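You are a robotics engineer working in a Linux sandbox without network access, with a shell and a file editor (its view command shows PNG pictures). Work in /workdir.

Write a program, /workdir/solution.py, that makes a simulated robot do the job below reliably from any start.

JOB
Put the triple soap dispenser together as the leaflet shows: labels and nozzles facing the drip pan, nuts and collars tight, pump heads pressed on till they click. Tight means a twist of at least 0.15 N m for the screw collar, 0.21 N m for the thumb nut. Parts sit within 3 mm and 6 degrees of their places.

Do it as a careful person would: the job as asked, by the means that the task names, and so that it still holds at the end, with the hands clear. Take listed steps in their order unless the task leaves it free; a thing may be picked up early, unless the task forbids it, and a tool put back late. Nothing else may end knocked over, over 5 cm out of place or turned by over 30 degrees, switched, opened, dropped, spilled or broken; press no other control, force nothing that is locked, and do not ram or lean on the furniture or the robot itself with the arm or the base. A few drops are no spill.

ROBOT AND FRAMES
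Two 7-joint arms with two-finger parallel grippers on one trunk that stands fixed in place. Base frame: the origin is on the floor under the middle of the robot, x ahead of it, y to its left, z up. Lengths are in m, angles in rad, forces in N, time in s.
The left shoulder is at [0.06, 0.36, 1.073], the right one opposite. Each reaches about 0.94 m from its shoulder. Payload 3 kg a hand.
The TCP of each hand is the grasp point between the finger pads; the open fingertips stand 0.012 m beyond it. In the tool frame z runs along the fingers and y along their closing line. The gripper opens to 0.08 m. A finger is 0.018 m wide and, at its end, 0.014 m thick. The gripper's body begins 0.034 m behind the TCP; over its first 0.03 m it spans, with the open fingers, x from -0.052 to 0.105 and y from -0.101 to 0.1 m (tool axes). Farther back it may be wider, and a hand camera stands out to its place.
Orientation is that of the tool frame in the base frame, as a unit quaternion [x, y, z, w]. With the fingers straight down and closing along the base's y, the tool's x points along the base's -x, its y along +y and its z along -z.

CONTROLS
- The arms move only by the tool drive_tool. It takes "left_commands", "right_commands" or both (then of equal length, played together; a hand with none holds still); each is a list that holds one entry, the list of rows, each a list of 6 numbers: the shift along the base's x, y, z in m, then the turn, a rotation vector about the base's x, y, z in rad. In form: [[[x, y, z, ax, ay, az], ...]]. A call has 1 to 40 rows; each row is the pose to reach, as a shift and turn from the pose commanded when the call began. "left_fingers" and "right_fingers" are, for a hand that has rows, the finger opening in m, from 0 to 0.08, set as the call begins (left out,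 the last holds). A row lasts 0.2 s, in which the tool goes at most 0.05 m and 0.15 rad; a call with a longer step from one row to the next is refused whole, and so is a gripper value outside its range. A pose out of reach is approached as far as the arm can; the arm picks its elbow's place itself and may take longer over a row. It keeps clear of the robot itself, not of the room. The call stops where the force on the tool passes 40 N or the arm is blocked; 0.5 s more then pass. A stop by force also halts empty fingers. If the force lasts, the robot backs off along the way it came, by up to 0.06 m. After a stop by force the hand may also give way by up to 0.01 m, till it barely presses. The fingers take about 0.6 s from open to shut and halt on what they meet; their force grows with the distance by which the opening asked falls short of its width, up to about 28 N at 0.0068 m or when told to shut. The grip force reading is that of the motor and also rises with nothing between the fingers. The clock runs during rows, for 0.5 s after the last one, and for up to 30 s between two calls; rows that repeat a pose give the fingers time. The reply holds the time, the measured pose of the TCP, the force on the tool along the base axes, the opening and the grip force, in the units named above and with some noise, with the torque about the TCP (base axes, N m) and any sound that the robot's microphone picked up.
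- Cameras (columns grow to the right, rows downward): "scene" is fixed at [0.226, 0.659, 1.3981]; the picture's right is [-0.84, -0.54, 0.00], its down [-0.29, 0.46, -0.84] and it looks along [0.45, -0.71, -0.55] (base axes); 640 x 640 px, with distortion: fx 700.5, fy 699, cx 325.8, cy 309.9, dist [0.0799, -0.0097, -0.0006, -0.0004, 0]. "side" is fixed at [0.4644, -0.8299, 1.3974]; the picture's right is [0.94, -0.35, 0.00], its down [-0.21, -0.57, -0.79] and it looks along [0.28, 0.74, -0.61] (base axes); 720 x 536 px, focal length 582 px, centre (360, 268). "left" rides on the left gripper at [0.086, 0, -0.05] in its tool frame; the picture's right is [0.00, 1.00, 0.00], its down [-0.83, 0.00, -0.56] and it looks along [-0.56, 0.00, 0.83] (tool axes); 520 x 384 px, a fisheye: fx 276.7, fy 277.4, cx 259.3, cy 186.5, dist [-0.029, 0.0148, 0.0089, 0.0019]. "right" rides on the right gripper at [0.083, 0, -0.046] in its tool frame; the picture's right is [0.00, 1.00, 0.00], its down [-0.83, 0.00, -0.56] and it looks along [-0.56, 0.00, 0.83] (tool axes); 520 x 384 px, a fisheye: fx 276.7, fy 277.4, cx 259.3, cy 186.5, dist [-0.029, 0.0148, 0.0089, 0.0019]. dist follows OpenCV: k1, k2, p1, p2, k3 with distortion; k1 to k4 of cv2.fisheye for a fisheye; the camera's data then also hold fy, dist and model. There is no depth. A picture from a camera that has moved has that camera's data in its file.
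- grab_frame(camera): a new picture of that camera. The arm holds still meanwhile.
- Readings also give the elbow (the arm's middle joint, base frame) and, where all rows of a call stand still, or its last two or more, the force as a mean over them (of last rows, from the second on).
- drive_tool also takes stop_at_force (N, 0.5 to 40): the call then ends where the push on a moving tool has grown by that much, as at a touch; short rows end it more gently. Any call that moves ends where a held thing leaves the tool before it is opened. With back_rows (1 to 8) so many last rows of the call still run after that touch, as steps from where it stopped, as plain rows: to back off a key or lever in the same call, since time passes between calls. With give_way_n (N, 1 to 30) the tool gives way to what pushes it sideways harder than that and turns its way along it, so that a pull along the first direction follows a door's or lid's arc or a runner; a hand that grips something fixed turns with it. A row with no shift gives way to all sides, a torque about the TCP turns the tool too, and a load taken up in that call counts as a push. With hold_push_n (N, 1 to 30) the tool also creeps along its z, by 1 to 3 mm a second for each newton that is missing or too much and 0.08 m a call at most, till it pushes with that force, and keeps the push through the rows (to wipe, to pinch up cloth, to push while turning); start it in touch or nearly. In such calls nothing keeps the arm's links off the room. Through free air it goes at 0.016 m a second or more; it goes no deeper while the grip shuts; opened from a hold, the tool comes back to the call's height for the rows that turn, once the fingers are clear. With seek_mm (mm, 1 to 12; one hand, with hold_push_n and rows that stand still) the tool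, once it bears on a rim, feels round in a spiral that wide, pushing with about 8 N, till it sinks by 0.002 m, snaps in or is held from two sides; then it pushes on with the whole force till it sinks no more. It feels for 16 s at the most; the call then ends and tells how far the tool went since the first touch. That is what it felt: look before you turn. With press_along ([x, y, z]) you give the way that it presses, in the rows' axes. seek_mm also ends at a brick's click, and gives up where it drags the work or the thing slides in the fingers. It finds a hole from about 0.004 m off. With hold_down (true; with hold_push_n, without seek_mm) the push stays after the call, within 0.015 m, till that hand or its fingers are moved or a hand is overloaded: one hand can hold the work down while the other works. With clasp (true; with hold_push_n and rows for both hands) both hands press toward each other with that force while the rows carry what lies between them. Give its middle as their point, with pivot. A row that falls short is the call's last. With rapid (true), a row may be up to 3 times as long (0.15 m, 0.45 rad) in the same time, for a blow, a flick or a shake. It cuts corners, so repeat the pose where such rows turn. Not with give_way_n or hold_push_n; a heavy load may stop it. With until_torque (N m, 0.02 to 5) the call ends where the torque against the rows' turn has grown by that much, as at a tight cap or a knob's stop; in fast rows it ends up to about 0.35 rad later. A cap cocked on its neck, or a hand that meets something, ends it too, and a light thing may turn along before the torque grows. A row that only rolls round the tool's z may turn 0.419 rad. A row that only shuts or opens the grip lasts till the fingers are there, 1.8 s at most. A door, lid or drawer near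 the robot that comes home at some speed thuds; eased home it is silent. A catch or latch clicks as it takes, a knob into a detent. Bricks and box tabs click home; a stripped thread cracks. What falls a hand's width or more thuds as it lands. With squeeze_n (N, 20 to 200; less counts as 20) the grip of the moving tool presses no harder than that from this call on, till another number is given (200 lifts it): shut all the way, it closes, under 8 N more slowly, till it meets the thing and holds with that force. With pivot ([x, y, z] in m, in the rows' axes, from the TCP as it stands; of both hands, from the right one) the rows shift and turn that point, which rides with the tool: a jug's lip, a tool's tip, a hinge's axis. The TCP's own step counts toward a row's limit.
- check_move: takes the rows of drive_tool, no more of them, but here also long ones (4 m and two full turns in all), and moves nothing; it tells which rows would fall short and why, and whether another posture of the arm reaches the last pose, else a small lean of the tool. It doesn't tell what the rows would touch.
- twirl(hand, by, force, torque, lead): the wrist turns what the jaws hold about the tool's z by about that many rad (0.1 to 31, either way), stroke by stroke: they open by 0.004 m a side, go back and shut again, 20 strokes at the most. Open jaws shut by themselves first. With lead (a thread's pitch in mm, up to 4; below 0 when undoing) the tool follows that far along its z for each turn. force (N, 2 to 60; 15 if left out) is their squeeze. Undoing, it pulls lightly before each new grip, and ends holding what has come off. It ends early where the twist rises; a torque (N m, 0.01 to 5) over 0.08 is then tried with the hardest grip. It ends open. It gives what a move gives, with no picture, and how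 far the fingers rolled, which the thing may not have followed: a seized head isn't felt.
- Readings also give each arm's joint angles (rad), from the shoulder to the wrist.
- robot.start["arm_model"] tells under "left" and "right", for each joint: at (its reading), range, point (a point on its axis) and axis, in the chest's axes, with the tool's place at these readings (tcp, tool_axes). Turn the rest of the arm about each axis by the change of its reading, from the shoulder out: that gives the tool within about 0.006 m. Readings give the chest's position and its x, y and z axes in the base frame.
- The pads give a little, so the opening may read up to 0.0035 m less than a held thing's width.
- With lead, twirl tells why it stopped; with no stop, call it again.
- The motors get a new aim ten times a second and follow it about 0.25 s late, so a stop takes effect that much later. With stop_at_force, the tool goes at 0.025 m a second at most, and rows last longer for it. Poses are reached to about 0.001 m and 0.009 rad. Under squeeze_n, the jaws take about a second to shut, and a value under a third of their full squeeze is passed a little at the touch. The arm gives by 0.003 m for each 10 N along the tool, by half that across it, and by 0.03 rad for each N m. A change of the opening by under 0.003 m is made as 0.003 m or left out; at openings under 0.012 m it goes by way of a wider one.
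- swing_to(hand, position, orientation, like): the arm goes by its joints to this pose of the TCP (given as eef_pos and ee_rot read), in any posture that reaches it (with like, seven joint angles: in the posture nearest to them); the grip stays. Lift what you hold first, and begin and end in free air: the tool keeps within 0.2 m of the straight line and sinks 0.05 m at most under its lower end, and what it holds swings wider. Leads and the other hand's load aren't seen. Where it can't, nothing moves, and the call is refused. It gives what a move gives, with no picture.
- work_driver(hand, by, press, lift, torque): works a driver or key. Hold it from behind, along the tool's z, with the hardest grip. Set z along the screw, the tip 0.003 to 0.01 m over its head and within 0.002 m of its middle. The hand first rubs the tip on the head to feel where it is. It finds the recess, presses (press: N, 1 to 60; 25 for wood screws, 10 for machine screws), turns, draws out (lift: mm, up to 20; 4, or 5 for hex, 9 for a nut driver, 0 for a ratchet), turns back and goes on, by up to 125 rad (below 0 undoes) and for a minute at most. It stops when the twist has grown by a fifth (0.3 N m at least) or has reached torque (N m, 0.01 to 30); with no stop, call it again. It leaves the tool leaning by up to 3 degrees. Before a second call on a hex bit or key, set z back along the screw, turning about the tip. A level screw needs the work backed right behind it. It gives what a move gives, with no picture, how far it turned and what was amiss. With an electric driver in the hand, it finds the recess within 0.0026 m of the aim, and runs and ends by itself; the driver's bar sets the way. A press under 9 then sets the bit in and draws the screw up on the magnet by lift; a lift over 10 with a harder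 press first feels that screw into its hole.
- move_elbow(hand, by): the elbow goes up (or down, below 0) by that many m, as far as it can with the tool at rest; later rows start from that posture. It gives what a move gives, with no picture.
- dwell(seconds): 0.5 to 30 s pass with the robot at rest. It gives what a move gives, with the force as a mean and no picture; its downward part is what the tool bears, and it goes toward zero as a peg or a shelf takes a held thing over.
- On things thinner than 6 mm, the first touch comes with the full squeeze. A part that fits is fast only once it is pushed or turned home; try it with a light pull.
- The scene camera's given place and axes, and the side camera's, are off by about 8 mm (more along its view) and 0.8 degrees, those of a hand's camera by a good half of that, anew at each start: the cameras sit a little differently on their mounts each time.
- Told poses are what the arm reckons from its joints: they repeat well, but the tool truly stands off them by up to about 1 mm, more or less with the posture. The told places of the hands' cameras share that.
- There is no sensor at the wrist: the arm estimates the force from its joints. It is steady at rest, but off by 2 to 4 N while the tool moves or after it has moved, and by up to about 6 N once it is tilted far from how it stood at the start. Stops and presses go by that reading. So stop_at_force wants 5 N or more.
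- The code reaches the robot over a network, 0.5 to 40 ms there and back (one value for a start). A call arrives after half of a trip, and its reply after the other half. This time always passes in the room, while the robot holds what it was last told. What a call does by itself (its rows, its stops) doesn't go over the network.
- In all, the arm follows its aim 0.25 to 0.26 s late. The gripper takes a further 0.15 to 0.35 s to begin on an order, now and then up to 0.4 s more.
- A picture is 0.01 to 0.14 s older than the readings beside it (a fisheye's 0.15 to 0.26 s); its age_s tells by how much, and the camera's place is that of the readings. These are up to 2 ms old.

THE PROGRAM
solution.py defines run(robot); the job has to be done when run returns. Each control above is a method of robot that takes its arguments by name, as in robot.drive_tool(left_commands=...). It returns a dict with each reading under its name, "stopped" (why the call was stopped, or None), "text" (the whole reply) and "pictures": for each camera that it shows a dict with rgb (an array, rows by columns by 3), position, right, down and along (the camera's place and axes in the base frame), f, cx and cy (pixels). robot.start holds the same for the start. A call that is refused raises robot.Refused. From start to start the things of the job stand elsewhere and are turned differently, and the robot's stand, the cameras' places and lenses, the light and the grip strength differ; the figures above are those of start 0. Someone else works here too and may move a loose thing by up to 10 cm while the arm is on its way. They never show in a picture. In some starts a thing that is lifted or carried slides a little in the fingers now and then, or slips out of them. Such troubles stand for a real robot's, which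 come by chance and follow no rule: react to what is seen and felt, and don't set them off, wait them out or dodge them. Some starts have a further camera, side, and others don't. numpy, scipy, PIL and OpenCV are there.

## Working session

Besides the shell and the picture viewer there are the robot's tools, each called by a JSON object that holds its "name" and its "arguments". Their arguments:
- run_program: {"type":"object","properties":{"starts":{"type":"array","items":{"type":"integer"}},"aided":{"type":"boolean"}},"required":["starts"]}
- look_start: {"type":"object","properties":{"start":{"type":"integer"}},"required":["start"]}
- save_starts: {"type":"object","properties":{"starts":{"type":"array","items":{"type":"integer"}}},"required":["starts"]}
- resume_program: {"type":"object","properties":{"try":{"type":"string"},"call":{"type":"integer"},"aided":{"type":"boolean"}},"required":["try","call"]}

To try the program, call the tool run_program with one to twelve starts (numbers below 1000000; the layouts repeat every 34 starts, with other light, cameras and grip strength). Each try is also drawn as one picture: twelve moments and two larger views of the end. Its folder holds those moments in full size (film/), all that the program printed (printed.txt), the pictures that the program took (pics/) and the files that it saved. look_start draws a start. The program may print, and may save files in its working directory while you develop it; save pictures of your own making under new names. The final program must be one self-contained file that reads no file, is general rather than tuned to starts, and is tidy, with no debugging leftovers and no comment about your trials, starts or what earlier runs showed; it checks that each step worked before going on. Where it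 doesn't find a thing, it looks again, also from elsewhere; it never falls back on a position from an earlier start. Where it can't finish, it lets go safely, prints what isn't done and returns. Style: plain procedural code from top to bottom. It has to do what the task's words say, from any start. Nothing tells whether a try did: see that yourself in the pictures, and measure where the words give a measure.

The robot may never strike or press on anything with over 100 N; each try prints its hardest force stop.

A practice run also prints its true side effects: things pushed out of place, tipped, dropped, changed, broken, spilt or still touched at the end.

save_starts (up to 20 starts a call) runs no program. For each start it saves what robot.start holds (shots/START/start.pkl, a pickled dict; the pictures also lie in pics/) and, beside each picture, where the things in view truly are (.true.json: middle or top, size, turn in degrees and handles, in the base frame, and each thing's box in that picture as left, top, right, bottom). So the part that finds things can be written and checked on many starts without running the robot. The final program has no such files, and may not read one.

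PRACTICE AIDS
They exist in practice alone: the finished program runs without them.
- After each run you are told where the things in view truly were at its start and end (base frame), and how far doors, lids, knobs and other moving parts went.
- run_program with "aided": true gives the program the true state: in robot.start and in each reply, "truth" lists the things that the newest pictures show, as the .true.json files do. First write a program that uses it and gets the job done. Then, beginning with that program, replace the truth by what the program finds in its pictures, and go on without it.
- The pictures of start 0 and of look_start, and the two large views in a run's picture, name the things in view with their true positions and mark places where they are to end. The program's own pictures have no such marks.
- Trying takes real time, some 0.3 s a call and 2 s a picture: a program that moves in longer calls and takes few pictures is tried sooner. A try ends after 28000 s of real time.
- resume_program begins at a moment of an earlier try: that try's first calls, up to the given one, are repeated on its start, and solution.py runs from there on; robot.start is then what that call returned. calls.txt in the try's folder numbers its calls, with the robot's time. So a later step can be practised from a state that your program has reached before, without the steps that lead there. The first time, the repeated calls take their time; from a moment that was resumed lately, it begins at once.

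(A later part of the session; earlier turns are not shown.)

```bash
cd /workdir; cat src/e_find.py; cat t71.py
```

```text
# ---------------------------------------------------------------- finding things

# Colours as log(red / green) and log(blue / green), counted from the mat's.
TINTS = {'mat': (0, 0), 'wood': (0.37, -0.31), 'grey': (0.21, -0.04), 'cloth': (0.95, 0.05),
         'shampoo': (0.66, -0.63), 'conditioner': (0.45, 0.04), 'body wash': (-0.22, -0.44)}
# How bright the grey parts are, as the log of their ratio to the mat.
TONES = {'pan': (0, 9), 'pump': (-0.1, 9), 'grate': (-9, 0.35), 'nut': (-9, 0.15), 'head': (-9, 0.15)}
CELL = 0.002
CELLS = np.stack(np.meshgrid(np.arange(0.5, 0.96, CELL), np.arange(-0.8, 0.8, CELL), [0.0], indexing='ij'), axis=-1)[:, :, 0]

# The ways a part can rest, as turns about its x and y in degrees, and the turn about the vertical after which it repeats.
RESTS = {'flask': [(0, 0, 90), (0, 90, 360)], 'pan': [(0, 0, 180)], 'grate': [(0, 0, 180)], 'bar': [(0, 0, 180)],
         'collar': [(0, 0, 1)], 'nut': [(0, 0, 1)], 'head': [(0, 0, 360)], 'pump': [(0, 84, 360)]}
# The further ways in which it can rest after a fall.
TUMBLES = {'collar': [(0, 90, 360), (180, 0, 1)], 'nut': [(0, 90, 360), (180, 0, 1)], 'head': [(85, -8, 360), (-85, -8, 360), (180, 0, 360)]}
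# How high above the mat a falling part may be caught: on the base's plate, on the pan or the block, on the rack or the bar.
LEDGES = (0.0115, 0.031, 0.107)


def rest_rotation(rest):
    return Rotation.from_euler('xy', rest[:2], degrees=True).as_matrix()


def tints_of(colours, hand):
    logs = np.log((colours + np.float32(8)) / (state['mat colour'][hand] + 8))
    return logs[..., ::2] - logs[..., 1:2], logs[..., 1]


def learn_mat_colour(view):
    """The mat is the bluest large area on the table."""
    pixels = project(view, CELLS[30:180:3, 200:600:3] + TABLE_HEIGHT * UP)
    colours = sample(view['rgb'], pixels)[in_frame(view, pixels)] + 1.0
    blueness = np.log(colours[:, 2] / colours[:, 0])
    state['mat colour'][view['hand']] = np.median(colours[abs(blueness - np.percentile(blueness, 80)) < 0.08], axis=0)


def likeness(view, thing):
    """An image that tells how well each pixel's colour suits the thing."""
    if 'classes' not in view:
        tints, view['tones'] = tints_of(cv2.GaussianBlur(view['rgb'], (0, 0), 0.8), view['hand'])
        nearest = np.argmin([np.sum((tints - np.float32(tint)) ** 2, axis=2) for tint in TINTS.values()], axis=0)
        view['classes'] = {name: nearest == i for i, name in enumerate(TINTS)}
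    grey, tones = view['classes']['grey'], view['tones']
    if thing['kind'] == 'flask':
        return np.float32(view['classes'][thing['name']] + 0.7 * grey)
    in_own_shadow = view['tool'][2, 3] < TABLE_HEIGHT + 0.15
    low, high = (-9, 9) if in_own_shadow else TONES.get(thing['kind'], (-9, 9))
    return np.float32((grey | (tones < -1.2)) & (tones > low) & (tones < high))


def uncovered(view, things, above=0.0):
    """An image that is 1 where the picture shows neither the fingers nor one of the things that reach above that height."""
    image = np.ones(view['rgb'].shape[:2], np.uint8)
    fingers = finger_solids(view['width']) + [0, 0, 0, 0.003, 0.003, 0.003, 0]
    camera = camera_pose(view)
    for solids, place in [(fingers, view['tool'])] + [(SHAPES[t['kind']]['solids'], t['pose']) for t in things]:
        for solid in solids:
            points = apply(place, surface_points(solid[None], max(solid[3:6]) / 2))
            points = points[unit(points - camera[:3, 3]) @ camera[:3, 2] > 0.2]
            if len(points) and points[:, 2].max() > above:
                cv2.fillConvexPoly(image, cv2.convexHull(np.int32(project(view, points).round())), 0)
    return cv2.erode(image, np.ones((3, 3)))


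def ground_height(points, ceiling=0.013):
    """The height of the highest flat top under each point, leaving out those more than the ceiling above the mat."""
    mat = state['mat']['pose']
    heights = np.full(points.shape[:-1], -MAT_THICKNESS)
    grounds = [(thing['pose'], SHAPES[thing['kind']]['solids']) for thing in scenery() if thing.get('mounted', True)]
    for place, solids in [(mat, [MAT]), *grounds]:
        local = apply(np.linalg.inv(place), points)
        for solid in solids:
            top = place[2, 3] + solid[2] + solid[5] - mat[2, 3]
            if top < ceiling and not solid[6]:
                heights[(abs(local[..., :2] - solid[:2]) < solid[3:5]).all(-1) & (heights < top)] = top
    return mat[2, 3] + heights


def skin_and_ground(part):
    """Points all over a part and the height of what is below each."""
    skin = apply(part['pose'], SKIN[part['kind']])
    return skin, ground_height(skin, max(0.013, middle(part)[2] - state['mat']['pose'][2, 3]))


TIPPINGS = Rotation.from_rotvec([(x, y, 0) for x in range(-20, 21) for y in range(-20, 21) if np.hypot(x, y) < 21], degrees=True).as_matrix()


def turned_about(place, centre, rotation):
    return pose(centre, rotation) @ shifted(place, -centre)


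def set_down(part):
    """The pose in which the part comes to rest on the ground below it, tipping a little if it must."""
    centre = middle(part)
    skin, ground = skin_and_ground(part)
    heights = np.max(ground - TIPPINGS[:, 2] @ (skin - centre).T, axis=1)
    best = np.argmin(heights + 0.004 * np.arccos(TIPPINGS[:, 2, 2]) ** 2)
    return shifted(turned_about(part['pose'], centre, TIPPINGS[best]), (heights[best] - centre[2]) * UP)


def occupancy(thing, views, masks, points):
    """For each point of a level grid, how far the pictures agree that the thing's colour is there."""
    total, weight = np.zeros(points.shape[:2]), np.zeros(points.shape[:2])
    for view, mask in zip(views, masks):
        pixels = project(view, points)
        distance = np.linalg.norm(points - camera_pose(view)[:3, 3], axis=2)
        counts = in_frame(view, pixels) * sample(mask, pixels, cv2.INTER_NEAREST) * (distance < 0.55) / distance ** 2
        total += counts * sample(likeness(view, thing), pixels)
        weight += counts
    return np.float32(((total + 0.5) / (weight + 1)) ** 2)


def best_matches(occupied, solids, rotation, height, yaws, allowed=True):
    """Where the cut through the solids at that height suits the occupied cells best: score, cell and rotation."""
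    size = int((np.max(np.linalg.norm(abs(solids[:, :3]) + solids[:, 3:6], axis=1)) + 0.012) / CELL)
    steps = np.arange(-size, size + 1) * CELL
    plane = np.stack(np.meshgrid(steps, steps, [height], indexing='ij'), axis=-1).reshape(-1, 3)
    scores = []
    for yaw in yaws:
        depth = distance_to(solids, plane @ turn(UP, yaw) @ rotation).reshape(len(steps), -1)
        inside = depth < 0.0005
        around = cv2.dilate(np.uint8(inside), cv2.getStructuringElement(cv2.MORPH_ELLIPSE, (9, 9))) & ~inside
        scores.append(cv2.filter2D(occupied, -1, np.float32(inside / inside.sum() - around / around.sum())))
    best = np.where(allowed, np.max(scores, axis=0), -1)
    peaks = np.argwhere(best == cv2.dilate(best, np.ones((9, 9))))
    peaks = sorted(map(tuple, peaks), key=lambda cell: -best[cell])[:3]
    return [(best[cell], cell, turn(UP, yaws[np.argmax([score[cell] for score in scores])]) @ rotation) for cell in peaks]


def find_base(views, kind):
    """Looks for the base all over the table. Returns the share of its edges that agree, and the base."""
    base = dict(kind=kind)
    occupied = occupancy(base, views, [uncovered(view, []) for view in views], CELLS + (TABLE_HEIGHT + 0.02) * UP)
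    found = []
    for _, cell, rotation in best_matches(occupied, np.array([PLATE]), np.eye(3), 0.01, np.radians(range(-21, 22, 3))):
        place = pose(CELLS[cell] + (TABLE_HEIGHT + MAT_THICKNESS) * UP, rotation)
        trial = dict(base, pose=place)
        share = fit(trial, views, [], (0.01, 0.01, 0.01, 0.002, 0.002, 0.05), (8, 6, 4, 3, 2, 1.5))
        found.append((share, trial))
    return max(found, key=lambda entry: entry[0])


def best_views(thing, views, others, count=4):
    """The pictures that show most of the thing from close by."""
    skin = apply(thing['pose'], SKIN[thing['kind']][::7])
    worth = [np.mean(visible(view, skin, others)) ** 2 / np.linalg.norm(camera_pose(view)[:3, 3] - middle(thing)) for view in views]
    return [views[i] for i in np.argsort(worth)[::-1][:count] if worth[i] >= 0.2 * max(worth)]


def coloured_share(thing, views, others):
    """How much of what the pictures should show of the thing has its colour."""
    skin = apply(thing['pose'], SKIN[thing['kind']])
    values = [sample(likeness(view, thing), project(view, skin)[None])[0, visible(view, skin, others)] for view in views]
    return np.sum(np.concatenate(values)) / max(1, sum(map(len, values)))


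def rate(part, views, others):
    """Scores a pose by the part's edges and colour in the pictures."""
    part['score'] = edge_evidence(part, views, others) * min(1, coloured_share(part, views, others) / 0.6)


def score_of(part):
    return part['score']


def colour_around(part, views):
    """How much of what is right around the part in the pictures has its colour."""
    around = []
    for view in views:
        free = uncovered(view, [part])
        around.append(likeness(view, part)[free & cv2.dilate(uncovered(view, []) - free, np.ones((11, 11))) > 0])
    return np.sum(np.concatenate(around)) / max(1, sum(map(len, around)))


def loneliness(part, views):
    """A factor on the score: a blob all by itself is likely the part, a patch of a larger one is not."""
    return max(0.5, 1.6 - 1.5 * colour_around(part, views))


def guess_poses(part, views, others, ledge):
    """Rough poses in which the part may rest on the table or the mat, or on a ledge that high above the mat."""
    kind, mat = part['kind'], state['mat']['pose']
    local = apply(np.linalg.inv(mat), CELLS)
    on_table = (abs(local[..., 1]) < 0.57) & (local[..., 0] > -0.255) & (local[..., 0] < 0.15)
    cells, ground = CELLS, ground_height(CELLS, ledge + 0.005)
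    allowed = room_around((CELLS + ground[..., None] * UP).reshape(-1, 3), [dict(state['mat'], kind='backdrop')]).reshape(ground.shape) > 0.006
    if ledge:
        near = abs(local[0, :, 1]) < 0.33
        allowed &= cv2.dilate(np.uint8(ground > mat[2, 3] + ledge - 0.005), np.ones((15, 15))) > 0
        cells, on_table, allowed, ground = CELLS[:, near], on_table[:, near], allowed[:, near], np.array(mat[2, 3] + ledge)
    masks = [uncovered(view, others, ledge and ground + 0.006) for view in views]
    guesses = []
    for rest in RESTS[kind] + TUMBLES.get(kind, []) * part['fallen']:
        rotation = rest_rotation(rest)
        heights = SKIN[kind] @ rotation[2]
        cut = np.clip(np.percentile(heights, 40 if kind == 'pump' else 70), heights.min() + 0.004, heights.min() + 0.03)
        levels = (0.01, 0.7 * np.ptp(heights)) if kind == 'flask' else (cut - heights.min(),)
        occupied = on_table * np.min([occupancy(part, views, masks, cells + (ground + level)[..., None] * UP) for level in levels], axis=0)
        yaws = np.radians(range(0, rest[2], 4 if kind in ('bar', 'pan', 'grate', 'pump') else 10))
        guesses += [(score, pose(cells[cell] + (ledge and ground - heights.min()) * UP, turned))
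                    for score, cell, turned in best_matches(occupied, SHAPES[kind]['solids'], rotation, cut, yaws, allowed)]
    if kind == 'pump':
        guesses += [(score, turned_about(place, place[:3, 3], turn(UP, np.pi))) for score, place in guesses]
    best = max(score for score, _ in guesses)
    return [place for score, place in guesses if score >= best - 0.4 * abs(best)]


def search(part, views, others, ledge=0):
    """Looks for a part that rests on the ground or on a ledge. Returns it in the pose that scores best."""
    trials = []
    for place, reaches in itertools.product(guess_poses(part, views, others, ledge), [(5, 4, 3), None] if ledge else [(5, 4, 3)]):
        trial = dict(part, pose=set_down(dict(part, pose=place)))
        chosen = best_views(trial, views, others)
        if not ledge:
            slide_onto_colour(trial, chosen, others)
        settle(trial, chosen, others, reaches)
        trials.append(trial)
    polished = []
    for trial in sorted(trials, key=score_of, reverse=True)[:3 if ledge else 4]:
        trial = polish(trial, views, others)
        chosen = best_views(trial, views, others)
        if ledge:
            contrast = coloured_share(trial, chosen, others) - colour_around(trial, chosen)
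            trial['score'] *= np.clip(contrast / 0.4, 0, 1.4 if len(chosen) > 1 else 0.7)
        elif part['fallen']:
            trial['score'] *= loneliness(trial, chosen)
        polished.append(trial)
        if trial['score'] > (0.8 if part['fallen'] and not ledge else 0.33):
            break
    return max(polished, key=score_of)


def slide_onto_colour(part, views, others):
    """Shifts and turns a part over the ground until the pictures show its colour all over it."""
    centre = middle(part)
    skin = apply(part['pose'], state['random'].choice(SKIN[part['kind']], 200))
    seen = [skin[visible(view, skin, others)] - centre for view in views]
    images = [cv2.GaussianBlur(likeness(view, part), (0, 0), 1.5) for view in views]
    best, spread = np.zeros(3), np.array([0.01, 0.01, 0.028 / np.max(np.linalg.norm((skin - centre)[:, :2], axis=1))])
    for shrink in (1, 0.6, 0.3, 0.15):
        steps = best + shrink * spread * np.vstack([np.zeros(3), state['random'].uniform(-1, 1, (400, 3))])
        turns = Rotation.from_rotvec(-steps[:, 2:] * UP).as_matrix()
        scores = sum(sample(image, project(view, points @ turns + centre + (steps * (1, 1, 0))[:, None])).sum(1)
                     for view, image, points in zip(views, images, seen) if len(points))
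        best = steps[np.argmax(scores)]
    part['pose'] = shifted(turned_about(part['pose'], centre, turn(UP, best[2])), best * (1, 1, 0))
    part['pose'] = set_down(part)


def levelling(rotation):
    """The turn that sets the most upright of the rotation's axes exactly upright, and its angle."""
    axis = rotation[:, np.argmax(abs(rotation[2]))]
    error = np.cross(axis, np.sign(axis[2]) * UP)
    angle = np.arcsin(np.linalg.norm(error))
    return turn(unit(error), angle), angle


def settle(part, views, others, reaches):
    """Fits a resting part's pose from a rough one and scores it by its edges, its colour and its height."""
    tilt = 0.02 if part['kind'] in ('pan', 'nut', 'collar') else 0.07
    fit(part, views, others, (0.005, 0.005, 0.003, tilt, tilt, 0.15), reaches)
    level, angle = levelling(part['pose'][:3, :3])
    if angle < 0.07:
        part['pose'], tilt = turned_about(part['pose'], middle(part), level), 0.001
    fit(part, views, others, (0.002, 0.002, 0.002, tilt, tilt, 0.1), (2, 1.5))
    skin, ground = skin_and_ground(part)
    off_ground = max(0, abs(np.min(skin[:, 2] - ground)) - 0.005)
    buried = max(0, -room_around(skin, [thing for thing in others if thing.get('mounted')]).min() - 0.004)
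    rate(part, views, others)
    part['score'] /= 1 + ((off_ground + buried) / 0.004) ** 2


def polish(part, views, others):
    """Fits the part again from poses near its own and returns the best fit."""
    views = best_views(part, views, others)
    settle(part, views, others, (3,))
    radius = np.max(np.linalg.norm((apply(part['pose'], SKIN[part['kind']]) - middle(part))[:, :2], axis=1))
    for attempt in range(24):
        if part['score'] > (0.5 if attempt < 6 else 0.38):
            break
        step = state['random'].normal(size=6) * (0.003, 0.003, 0.002, 0.12, 0.12, 0.013 / radius)
        trial = dict(part, pose=shifted(turned_about(part['pose'], middle(part), turn(step[3:], 1)), step[:3]))
        if attempt % 2 == 0 or attempt < 6 and part['kind'] == 'pan':
            trial['pose'] = set_down(trial)
        settle(trial, views, others, None if attempt % 3 == 1 else (5, 4, 3))
        if trial['score'] > part['score'] + 0.015:
            part = trial
    return part


def read_label(flask, views):
    """Turns the flask's frame so that its label lies toward -x, as far as the faces seen so far tell."""
    patches = np.array([[(-0.0242, y, z) for y in np.linspace(-0.013, 0.013, 9) for z in np.linspace(*span, 4)]
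                        for span in ((0.036, 0.062), (0.072, 0.077))])
    faces, sureness = flask['faces'], flask['sureness']
    for face, view in itertools.product(range(4), views):
        place = flask['pose'] @ pose(rotation=turn(UP, face * np.pi / 2))
        points = apply(place, patches)
        toward = camera_pose(view)[:3, 3] - points[0].mean(0)
        facing = unit(toward) @ -place[:3, 0]
        worth = facing / max(0.15, np.linalg.norm(toward))
        seen = visible(view, points.reshape(-1, 3), scenery(flask)).reshape(2, -1)
        if facing > 0.2 and seen.mean(1).min() > 0.5 and worth > sureness[face]:
            likeness(view, flask)
            tones, grey = (sample(np.float32(image), project(view, points)) for image in (view['tones'], view['classes']['grey']))
            faces[face] = tones[0, seen[0]].mean() - tones[1, seen[1]].mean() + 0.3 * grey[0, seen[0]].mean()
            sureness[face] = worth
    best = int(np.argmax(faces))
    flask.update(pose=flask['pose'] @ pose(rotation=turn(UP, best * np.pi / 2)), faces=np.roll(faces, -best), sureness=np.roll(sureness, -best))


def forget_label(flask):
    flask.update(faces=np.full(4, 0.45), sureness=np.zeros(4))


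def label_is_known(flask):
    return flask['faces'][0] > 0.45 or np.count_nonzero(flask['sureness']) == 3
from off import *
def note(*a): pass
def calib(run,hand,verbose=True):
    R=runviews(run); ns=[n for n in R if n<=48 and R[n][1]['view']['hand']==hand]
    views=[at(run,n)[0] for n in ns]; state['mount'][hand]=np.zeros(6); learn_mat_colour(views[0])
    m=state['mount'][hand]=calibrate_by_features(views)
    sh,base=find_base(views[:3],'base on mat'); p1=base['pose'][:3,3].copy()
    sh2=fit(base, views, [], (0.003, 0.003, 0.003, 0.001, 0.001, 0.01), (3, 2, 1.5), with_mount=True)
    print(run,hand,len(views),'sift',(1000*m).round(1),'find %.2f'%sh,p1.round(4),'fit %.2f'%sh2,base['pose'][:3,3].round(4),(1000*state['mount'][hand]).round(1),'ev %.2f'%edge_evidence(base,views,[]),flush=True)
    return views,base
if __name__=='__main__':
    for run in sys.argv[1:]:
        for hand in HANDS:
            views,base=calib(run,hand)
            if run.endswith('192') and hand=='left':
                ims=[draw(v,[base],sc=1) for v in views[:6]]; cv2.imwrite('v/o.png',np.vstack([np.hstack(ims[:3]),np.hstack(ims[3:])]))
```

```bash
cd /workdir; cat src/a_head.py src/b_move.py src/d_camera.py
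```

```text
"""Assembles the triple soap dispenser with two arms, guided by the hand cameras."""
import functools
import itertools

import cv2
import numpy as np
from scipy.optimize import least_squares
from scipy.spatial.transform import Rotation

HANDS = ('left', 'right')
SHOULDER = {'left': np.array([0.06, 0.36, 1.073]), 'right': np.array([0.06, -0.36, 1.073])}
SIDE = {'left': 1, 'right': -1}
LONGEST_STRETCH = 0.714
UP = np.array([0.0, 0.0, 1.0])

state = {}


# ---------------------------------------------------------------- poses

def turn(axis, angle):
    return Rotation.from_rotvec(np.asarray(axis, float) * angle).as_matrix()


def pose(position=(0, 0, 0), rotation=None):
    matrix = np.eye(4)
    matrix[:3, 3] = position
    if rotation is not None:
        matrix[:3, :3] = rotation
    return matrix


def shifted(matrix, shift):
    return pose(shift) @ matrix


def nudged(matrix, step):
    """The pose after a shift and a turn, both given in its own axes."""
    return matrix @ pose(step[:3], Rotation.from_rotvec(step[3:]).as_matrix())


def apply(matrix, points):
    return points @ matrix[:3, :3].T + matrix[:3, 3]


def gap(a, b):
    """Distance and angle between two poses."""
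    cosine = (np.trace(a[:3, :3].T @ b[:3, :3]) - 1) / 2
    return np.linalg.norm(a[:3, 3] - b[:3, 3]), np.arccos(np.clip(cosine, -1, 1))


def unit(vectors):
    return vectors / (np.linalg.norm(vectors, axis=-1, keepdims=True) + 1e-12)


def swing(one, other):
    """The shortest turn that takes one direction to the other."""
    axis = np.cross(one, other)
    return turn(unit(axis), np.arctan2(np.linalg.norm(axis), one @ other))


def downward(yaw=0.0, lean=0.0):
    """Tool axes with the fingers down; at yaw 0 the camera is on the robot's side, and lean lowers it."""
    return turn(UP, yaw) @ turn((0, 1, 0), -lean) @ np.diag([-1.0, 1.0, -1.0])


# ---------------------------------------------------------------- arms

class Mishap(Exception):
    """A step did not go as planned."""


class Slip(Mishap):
    """The part has left the fingers."""


def call(control, **arguments):
    try:
        reply = getattr(state['robot'], control)(**arguments)
    except state['robot'].Refused as refusal:
        raise Mishap(str(refusal)) from refusal
    state['readings'].update(reply)
    return reply


def tool_pose(hand):
    readings = state['readings']
    return pose(readings[hand + '_eef_pos'], Rotation.from_quat(readings[hand + '_ee_rot']).as_matrix())


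def opening(hand):
    return state['readings'][hand + '_width']


def wrist_point(hand, tools):
    """Where the forearm ends when the hand is at these poses."""
    along = tools[..., :3, 2]
    flange = tools[..., :3, 3] - 0.207 * along
    inward = SHOULDER[hand] - flange
    return flange + 0.088 * unit(inward - along * np.sum(inward * along, axis=-1, keepdims=True))


def wrist_roll(hand, tools):
    """The last joint's angle, about, counted from the middle of its range."""
    seen = np.einsum('...ij,...i->...j', tools[..., :3, :3], SHOULDER[hand] - tools[..., :3, 3])
    angle = np.arctan2(seen[..., 1], seen[..., 0]) + SIDE[hand] * np.pi / 4
    return (angle + np.pi) % (2 * np.pi) - np.pi


def stretch(hand, tools):
    return np.linalg.norm(wrist_point(hand, tools) - SHOULDER[hand], axis=-1)


def wrist_bend(hand, tools):
    """How far the hand stays from lining up with the forearm, where the wrist would flip, while it leans over to these poses."""
    reach = wrist_point(hand, tools) - SHOULDER[hand]
    length = np.linalg.norm(reach, axis=-1, keepdims=True)
    slope = np.arccos(np.minimum(1, (length ** 2 + 0.0476) / (0.786 * length))) + 0.21 - np.arcsin(reach[..., 2:] / length)
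    forearm, lean = unit(reach[..., :2]) * np.cos(slope), tools[..., :2, 2]
    along = np.sum(forearm * lean, axis=-1, keepdims=True) / (np.sum(lean ** 2, axis=-1, keepdims=True) + 1e-9)
    return np.linalg.norm(forearm - np.clip(along, 0, 1) * lean, axis=-1)


def in_reach(hand, tools):
    return (stretch(hand, tools) < LONGEST_STRETCH) & (abs(wrist_roll(hand, tools)) < 2.7)


def between(hand, start, end, step, angle_step=0.14):
    """Poses on the straight way from start to end; the wrist rolls the way its range allows."""
    tilt = Rotation.from_matrix(swing(start[:3, 2], end[:3, 2])).as_rotvec()
    rest = (turn(tilt, 1) @ start[:3, :3]).T @ end[:3, :3]
    roll = np.arctan2(rest[1, 0], rest[0, 0])
    roll += 2 * np.pi * round((wrist_roll(hand, start) - wrist_roll(hand, end) - roll) / (2 * np.pi))
    count = int(max(1, np.ceil(gap(start, end)[0] / step), np.ceil(np.hypot(roll, np.linalg.norm(tilt)) / angle_step)))
    return [pose(start[:3, 3] + part * (end[:3, 3] - start[:3, 3]),
                 turn(tilt, part) @ start[:3, :3] @ turn(UP, roll * part))
            for part in np.arange(1, count + 1) / count]


def as_rows(start, poses):
    return [[*map(float, p[:3, 3] - start[:3, 3]),
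             *map(float, Rotation.from_matrix(p[:3, :3] @ start[:3, :3].T).as_rotvec())] for p in poses]


def forget_aim(hand):
    """After a touch the commanded pose is unknown; it is learnt again from the next free moves."""
    state['aim'][hand] = tool_pose(hand)
    state['free moves'][hand] = 0


def move(hand, *targets, step=0.045, angle_step=0.14, fingers=None, **options):
    """Drives the hand through the targets. Returns why it was stopped, or None."""
    poses = []
    for start, end in zip((state['aim'][hand], *targets), targets):
        poses += between(hand, start, end, step, angle_step)
    if fingers is not None:
        options[hand + '_fingers'] = float(fingers)
    for first in range(0, len(poses), 20):
        chunk = poses[first:first + 20]
        reply = call('drive_tool', **{hand + '_commands': [as_rows(state['aim'][hand], chunk)]}, **options)
        state['aim'][hand] = chunk[-1]
        if reply['stopped']:
            forget_aim(hand)
            return reply['stopped']
    state['free moves'][hand] += 1
    miss = np.linalg.inv(targets[-1]) @ tool_pose(hand)
    trust = 1.0 if gap(np.eye(4), miss)[0] > 0.002 else max(0.25, 1 / state['free moves'][hand])
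    state['aim'][hand] = nudged(targets[-1], trust * np.r_[miss[:3, 3], Rotation.from_matrix(miss[:3, :3]).as_rotvec()])
    return None


# ---------------------------------------------------------------- cameras

# How far a hand's camera may sit off its told place, along and about its own axes.
MOUNT_SPREAD = np.array([0.005, 0.005, 0.008, 0.01, 0.01, 0.01])


def make_view(hand, picture, tool, width):
    u, _, v = np.linalg.svd(np.column_stack([picture['right'], picture['down'], picture['along']]))
    return dict(hand=hand, tool=tool, width=width, told=pose(picture['position'], u @ v), rgb=np.asarray(picture['rgb']),
                focal=np.array([picture['f'], picture['fy']]), centre=np.array([picture['cx'], picture['cy']]),
                lens=np.r_[picture['dist'][::-1], 1.0],
                smooth=cv2.GaussianBlur(np.sqrt(np.asarray(picture['rgb'], np.float32) + 10), (0, 0), 0.7))


def camera_pose(view, mount=None):
    return nudged(view['told'], state['mount'][view['hand']] if mount is None else mount)


def project(view, points, mount=None):
    camera = camera_pose(view, mount)
    local = (points - camera[:3, 3]) @ camera[:3, :3]
    radius = np.hypot(local[..., 0], local[..., 1]) + 1e-12
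    angle = np.arctan2(radius, local[..., 2])
    return view['centre'] + view['focal'] * local[..., :2] * (angle * np.polyval(view['lens'], angle ** 2) / radius)[..., None]


def sight_lines(view, pixels, mount=None):
    flat = (pixels - view['centre']) / view['focal']
    angle = radius = np.linalg.norm(flat, axis=1) + 1e-12
    for _ in range(8):
        angle = radius / np.polyval(view['lens'], angle ** 2)
    return np.c_[flat * (np.sin(angle) / radius)[:, None], np.cos(angle)] @ camera_pose(view, mount)[:3, :3].T


def sample(image, pixels, how=cv2.INTER_LINEAR):
    """The image's values at an array of pixels with two leading axes."""
    pixels = pixels.astype(np.float32)
    return cv2.remap(image, pixels[..., 0], pixels[..., 1], how)


def in_frame(view, pixels):
    height, width = view['rgb'].shape[:2]
    u, v = pixels[..., 0], pixels[..., 1]
    return (u > 6) & (u < width - 7) & (v > 6) & (v < 0.88 * height) & (np.hypot(u - width / 2, v - height / 2) < 0.57 * width)


def visible(view, points, things):
    """Tells for each point whether it is in the picture and not behind the fingers or one of the things."""
    eye = camera_pose(view)[:3, 3]
    seen = in_frame(view, project(view, points))
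    fingers = finger_solids(view['width']) + [0, 0, 0, 0.002, 0.0015, 0.002, 0]
    for solids, place in [(fingers, view['tool'])] + [(SHAPES[t['kind']]['solids'], t['pose']) for t in things]:
        inverse = np.linalg.inv(place)
        seen[seen] = ~hidden_by(solids, apply(inverse, points[seen]), apply(inverse, eye))
    return seen


def calibrate_by_features(views):
    """How the camera sits on its mount, from features that several of its pictures share."""
    sift = cv2.SIFT_create(1200, contrastThreshold=0.02)
    features = []
    for view in views:
        grey = cv2.resize(cv2.cvtColor(view['rgb'], cv2.COLOR_RGB2GRAY), None, fx=2, fy=2, interpolation=cv2.INTER_CUBIC)
        points, descriptors = sift.detectAndCompute(grey, None)
        features.append(((np.array([p.pt for p in points]) + 0.25) / 2 - 0.5, descriptors))
    pairs = []
    for i, j in itertools.combinations(range(len(views)), 2):
        matches = [m for m, other in cv2.BFMatcher().knnMatch(features[i][1], features[j][1], k=2)
                   if m.distance < 0.65 * other.distance]
        a, b = features[i][0][[m.queryIdx for m in matches]], features[j][0][[m.trainIdx for m in matches]]
        moved = np.linalg.norm(a - b, axis=1) > 3
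        if moved.sum() > 3:
            pairs.append((views[i], views[j], a[moved], b[moved]))

    def misfit(mount):
        errors = [mount / MOUNT_SPREAD]
        for one, other, a, b in pairs:
            baseline = camera_pose(other, mount)[:3, 3] - camera_pose(one, mount)[:3, 3]
            first, second = sight_lines(one, a, mount), sight_lines(other, b, mount)
            normals = np.cross(baseline, first), np.cross(baseline, second)
            errors.append(one['focal'][0] * np.sum(first * normals[1], axis=1) / np.linalg.norm(np.hstack(normals), axis=1))
        return np.concatenate(errors)

    mount = np.zeros(6)
    for scale in (3, 1, 0.4):
        mount = least_squares(misfit, mount, loss='cauchy', f_scale=scale, x_scale=0.001).x
    return mount


# ---------------------------------------------------------------- fitting shapes to edges

def visible_edges(view, thing, others):
    """Points on the thing's edges that the picture should show: in its own frame, as pixels, and their normals."""
    place, eye = thing['pose'], camera_pose(view)[:3, 3]
    spacing = max(0.002, 0.018 * np.linalg.norm(eye - place[:3, 3]))
    samples = edge_samples(thing['kind'], apply(np.linalg.inv(place), eye), spacing)
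    samples = samples[visible(view, apply(place, samples[:, :3]), [thing, *others])]
    pixels = project(view, apply(place, samples[:, :3]))
    tangent = unit(project(view, apply(place, samples[:, :3] + 1e-4 * samples[:, 3:])) - pixels)
    return samples[:, :3], pixels, tangent[:, ::-1] * (-1, 1)


def edge_field(view):
    """Each pixel's edge as a vector at twice the angle of its normal, up to 1 long on the edge's crest."""
    if 'field' not in view:
        across, down = (cv2.Sobel(view['smooth'], -1, *order, scale=0.125) for order in ((1, 0), (0, 1)))
        field = np.stack([np.sum(across ** 2 - down ** 2, axis=2), np.sum(2 * across * down, axis=2)], axis=-1)
        view['field'] = field / (cv2.dilate(np.linalg.norm(field, axis=2), np.ones((5, 5)))[..., None] + 0.1)
    return view['field']


def doubled(normals):
    return np.c_[normals[:, 0] ** 2 - normals[:, 1] ** 2, 2 * normals[:, 0] * normals[:, 1]]


def edge_evidence(thing, views, others):
    """How strongly the pictures show edges that run along the thing's own: about 0.55 where it is, 0.1 by chance."""
    edges = [(view, *visible_edges(view, thing, others)[1:]) for view in views]
    total = sum(np.sum(sample(edge_field(view), pixels[None]) * doubled(normals)) for view, pixels, normals in edges if len(pixels))
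    return total / max(25, sum(len(pixels) for _, pixels, _ in edges))


def align(thing, views, others, spread, frame):
    """Tries many steps within the spread and returns the one that lays the thing's edges best on the pictures'."""
    edges = [visible_edges(view, thing, others) for view in views]
    count = max(25, sum(len(points) for points, _, _ in edges))
    steps = np.zeros((30, 6))
    for blur, shrink in ((3, 1.2), (2, 0.5), (1.3, 0.25), (0.8, 0.12), (0.5, 0.06)):
        tried = np.repeat(np.vstack([steps, np.zeros((4, 6))]), 30, axis=0)
        steps = np.vstack([steps, tried + shrink * spread * state['random'].normal(size=tried.shape)])
        scores = -0.006 * np.sum((steps / spread) ** 2, axis=1)
        for view, (points, _, normals) in zip(views, edges):
            if len(points):
                local = apply(np.linalg.inv(frame) @ thing['pose'], points)
                moved = local @ Rotation.from_rotvec(-steps[:, 3:]).as_matrix() + steps[:, None, :3]
                field = sample(cv2.GaussianBlur(edge_field(view), (0, 0), blur), project(view, apply(frame, moved)))
                scores += np.hypot(1, blur) * np.sum(field * doubled(normals), axis=(1, 2)) / count
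        steps = steps[np.argsort(-scores)[:30]]
    return steps[0]


def match_edges(view, thing, others, reach):
    """Looks across each visible model edge for the picture's edge.

    Returns the model points, the pixels found, the edges' normals and how many points were tried."""
    points, pixels, normal = visible_edges(view, thing, others)
    if not len(points):
        return points, pixels, normal, 0
    tangent = normal[:, ::-1] * (1, -1)
    offsets = np.arange(-reach - 1, reach + 1.01, 0.25)
    across = pixels[:, None] + offsets[:, None] * normal[:, None]
    profile = sum(sample(view['smooth'], across + side * tangent[:, None], cv2.INTER_CUBIC) for side in (-1.2, 0, 1.2)) / 3
    slope = np.linalg.norm(profile[:, 4:] - profile[:, :-4], axis=2)
    before, here, after = slope[:, :-2], slope[:, 1:-1], slope[:, 2:]
    offsets = offsets[3:-3]
    merit = np.sqrt(here) * np.exp(-0.5 * (offsets / reach) ** 2) * ((here >= before) & (here >= after) & (here > 0.3))
    best = np.arange(len(merit)), merit.argmax(1)
    found = merit[best] > 0
    fine = 0.125 * (before[best] - after[best]) / np.minimum(before[best] - 2 * here[best] + after[best], -1e-6)
    targets = pixels + (offsets[best[1]] + fine)[:, None] * normal
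    return points[found], targets[found], normal[found], len(points)


def fit(thing, views, others, spread, reaches=None, frame=None, with_mount=False):
    """Moves a thing so that its edges lie on those in the pictures. Returns the share of edges that agree.

    The spread tells how far it may be off along and about the axes of the frame (the base's, if none is given)."""
    anchor = thing['pose']
    if frame is None:
        frame = pose(middle(thing))
    offset = np.linalg.inv(frame) @ anchor
    mount = state['mount'][views[0]['hand']]
    spread = np.r_[spread, MOUNT_SPREAD / 4] if with_mount else np.array(spread)
    step = np.zeros(len(spread))
    if reaches is None:
        step, reaches = align(thing, views, others, spread, frame), (2, 1.5, 1.5)
        thing['pose'] = nudged(frame, step) @ offset
    for reach in reaches:
        matches = [match_edges(view, thing, others, reach) for view in views]

        def misfit(values):
            place = nudged(frame, values[:6]) @ offset
            return np.concatenate([
                np.sum((project(view, apply(place, points), mount + values[6:] if with_mount else None) - targets) * normals, axis=1)
                for view, (points, targets, normals, _) in zip(views, matches)])

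        errors = misfit(step)
        slopes = np.column_stack([(misfit(step + 1e-5 * e) - errors) / 1e-5 for e in np.eye(len(step))])
        change = np.zeros(len(step))
        for scale in (reach, reach / 2, reach / 3, reach / 3):
            weights = 1 / (1 + ((errors + slopes @ change) / scale) ** 2) * min(1, 60 / max(1, len(errors)))
            change = -np.linalg.solve(slopes.T * weights @ slopes + np.diag(spread ** -2.0),
                                      slopes.T * weights @ errors + step / spread ** 2)
        step += change
        thing['pose'] = nudged(frame, step[:6]) @ offset
        if with_mount:
            state['mount'][views[0]['hand']] = mount + step[6:]
    return np.sum(abs(misfit(step)) < 0.7) / max(25, sum(match[3] for match in matches))


def refit(thing, views, others, spread, frame=None):
    """Fits a thing close to where it is thought to be, or farther off if the pictures clearly agree better there."""
    far = dict(thing)
    share = fit(thing, views, others, 0.4 * np.array(spread), (2.5, 2, 1.5), frame)
    far_share = fit(far, views, others, spread, None, frame)
    if far_share > share + 0.08:
        thing['pose'], share = far['pose'], far_share
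    return share
```

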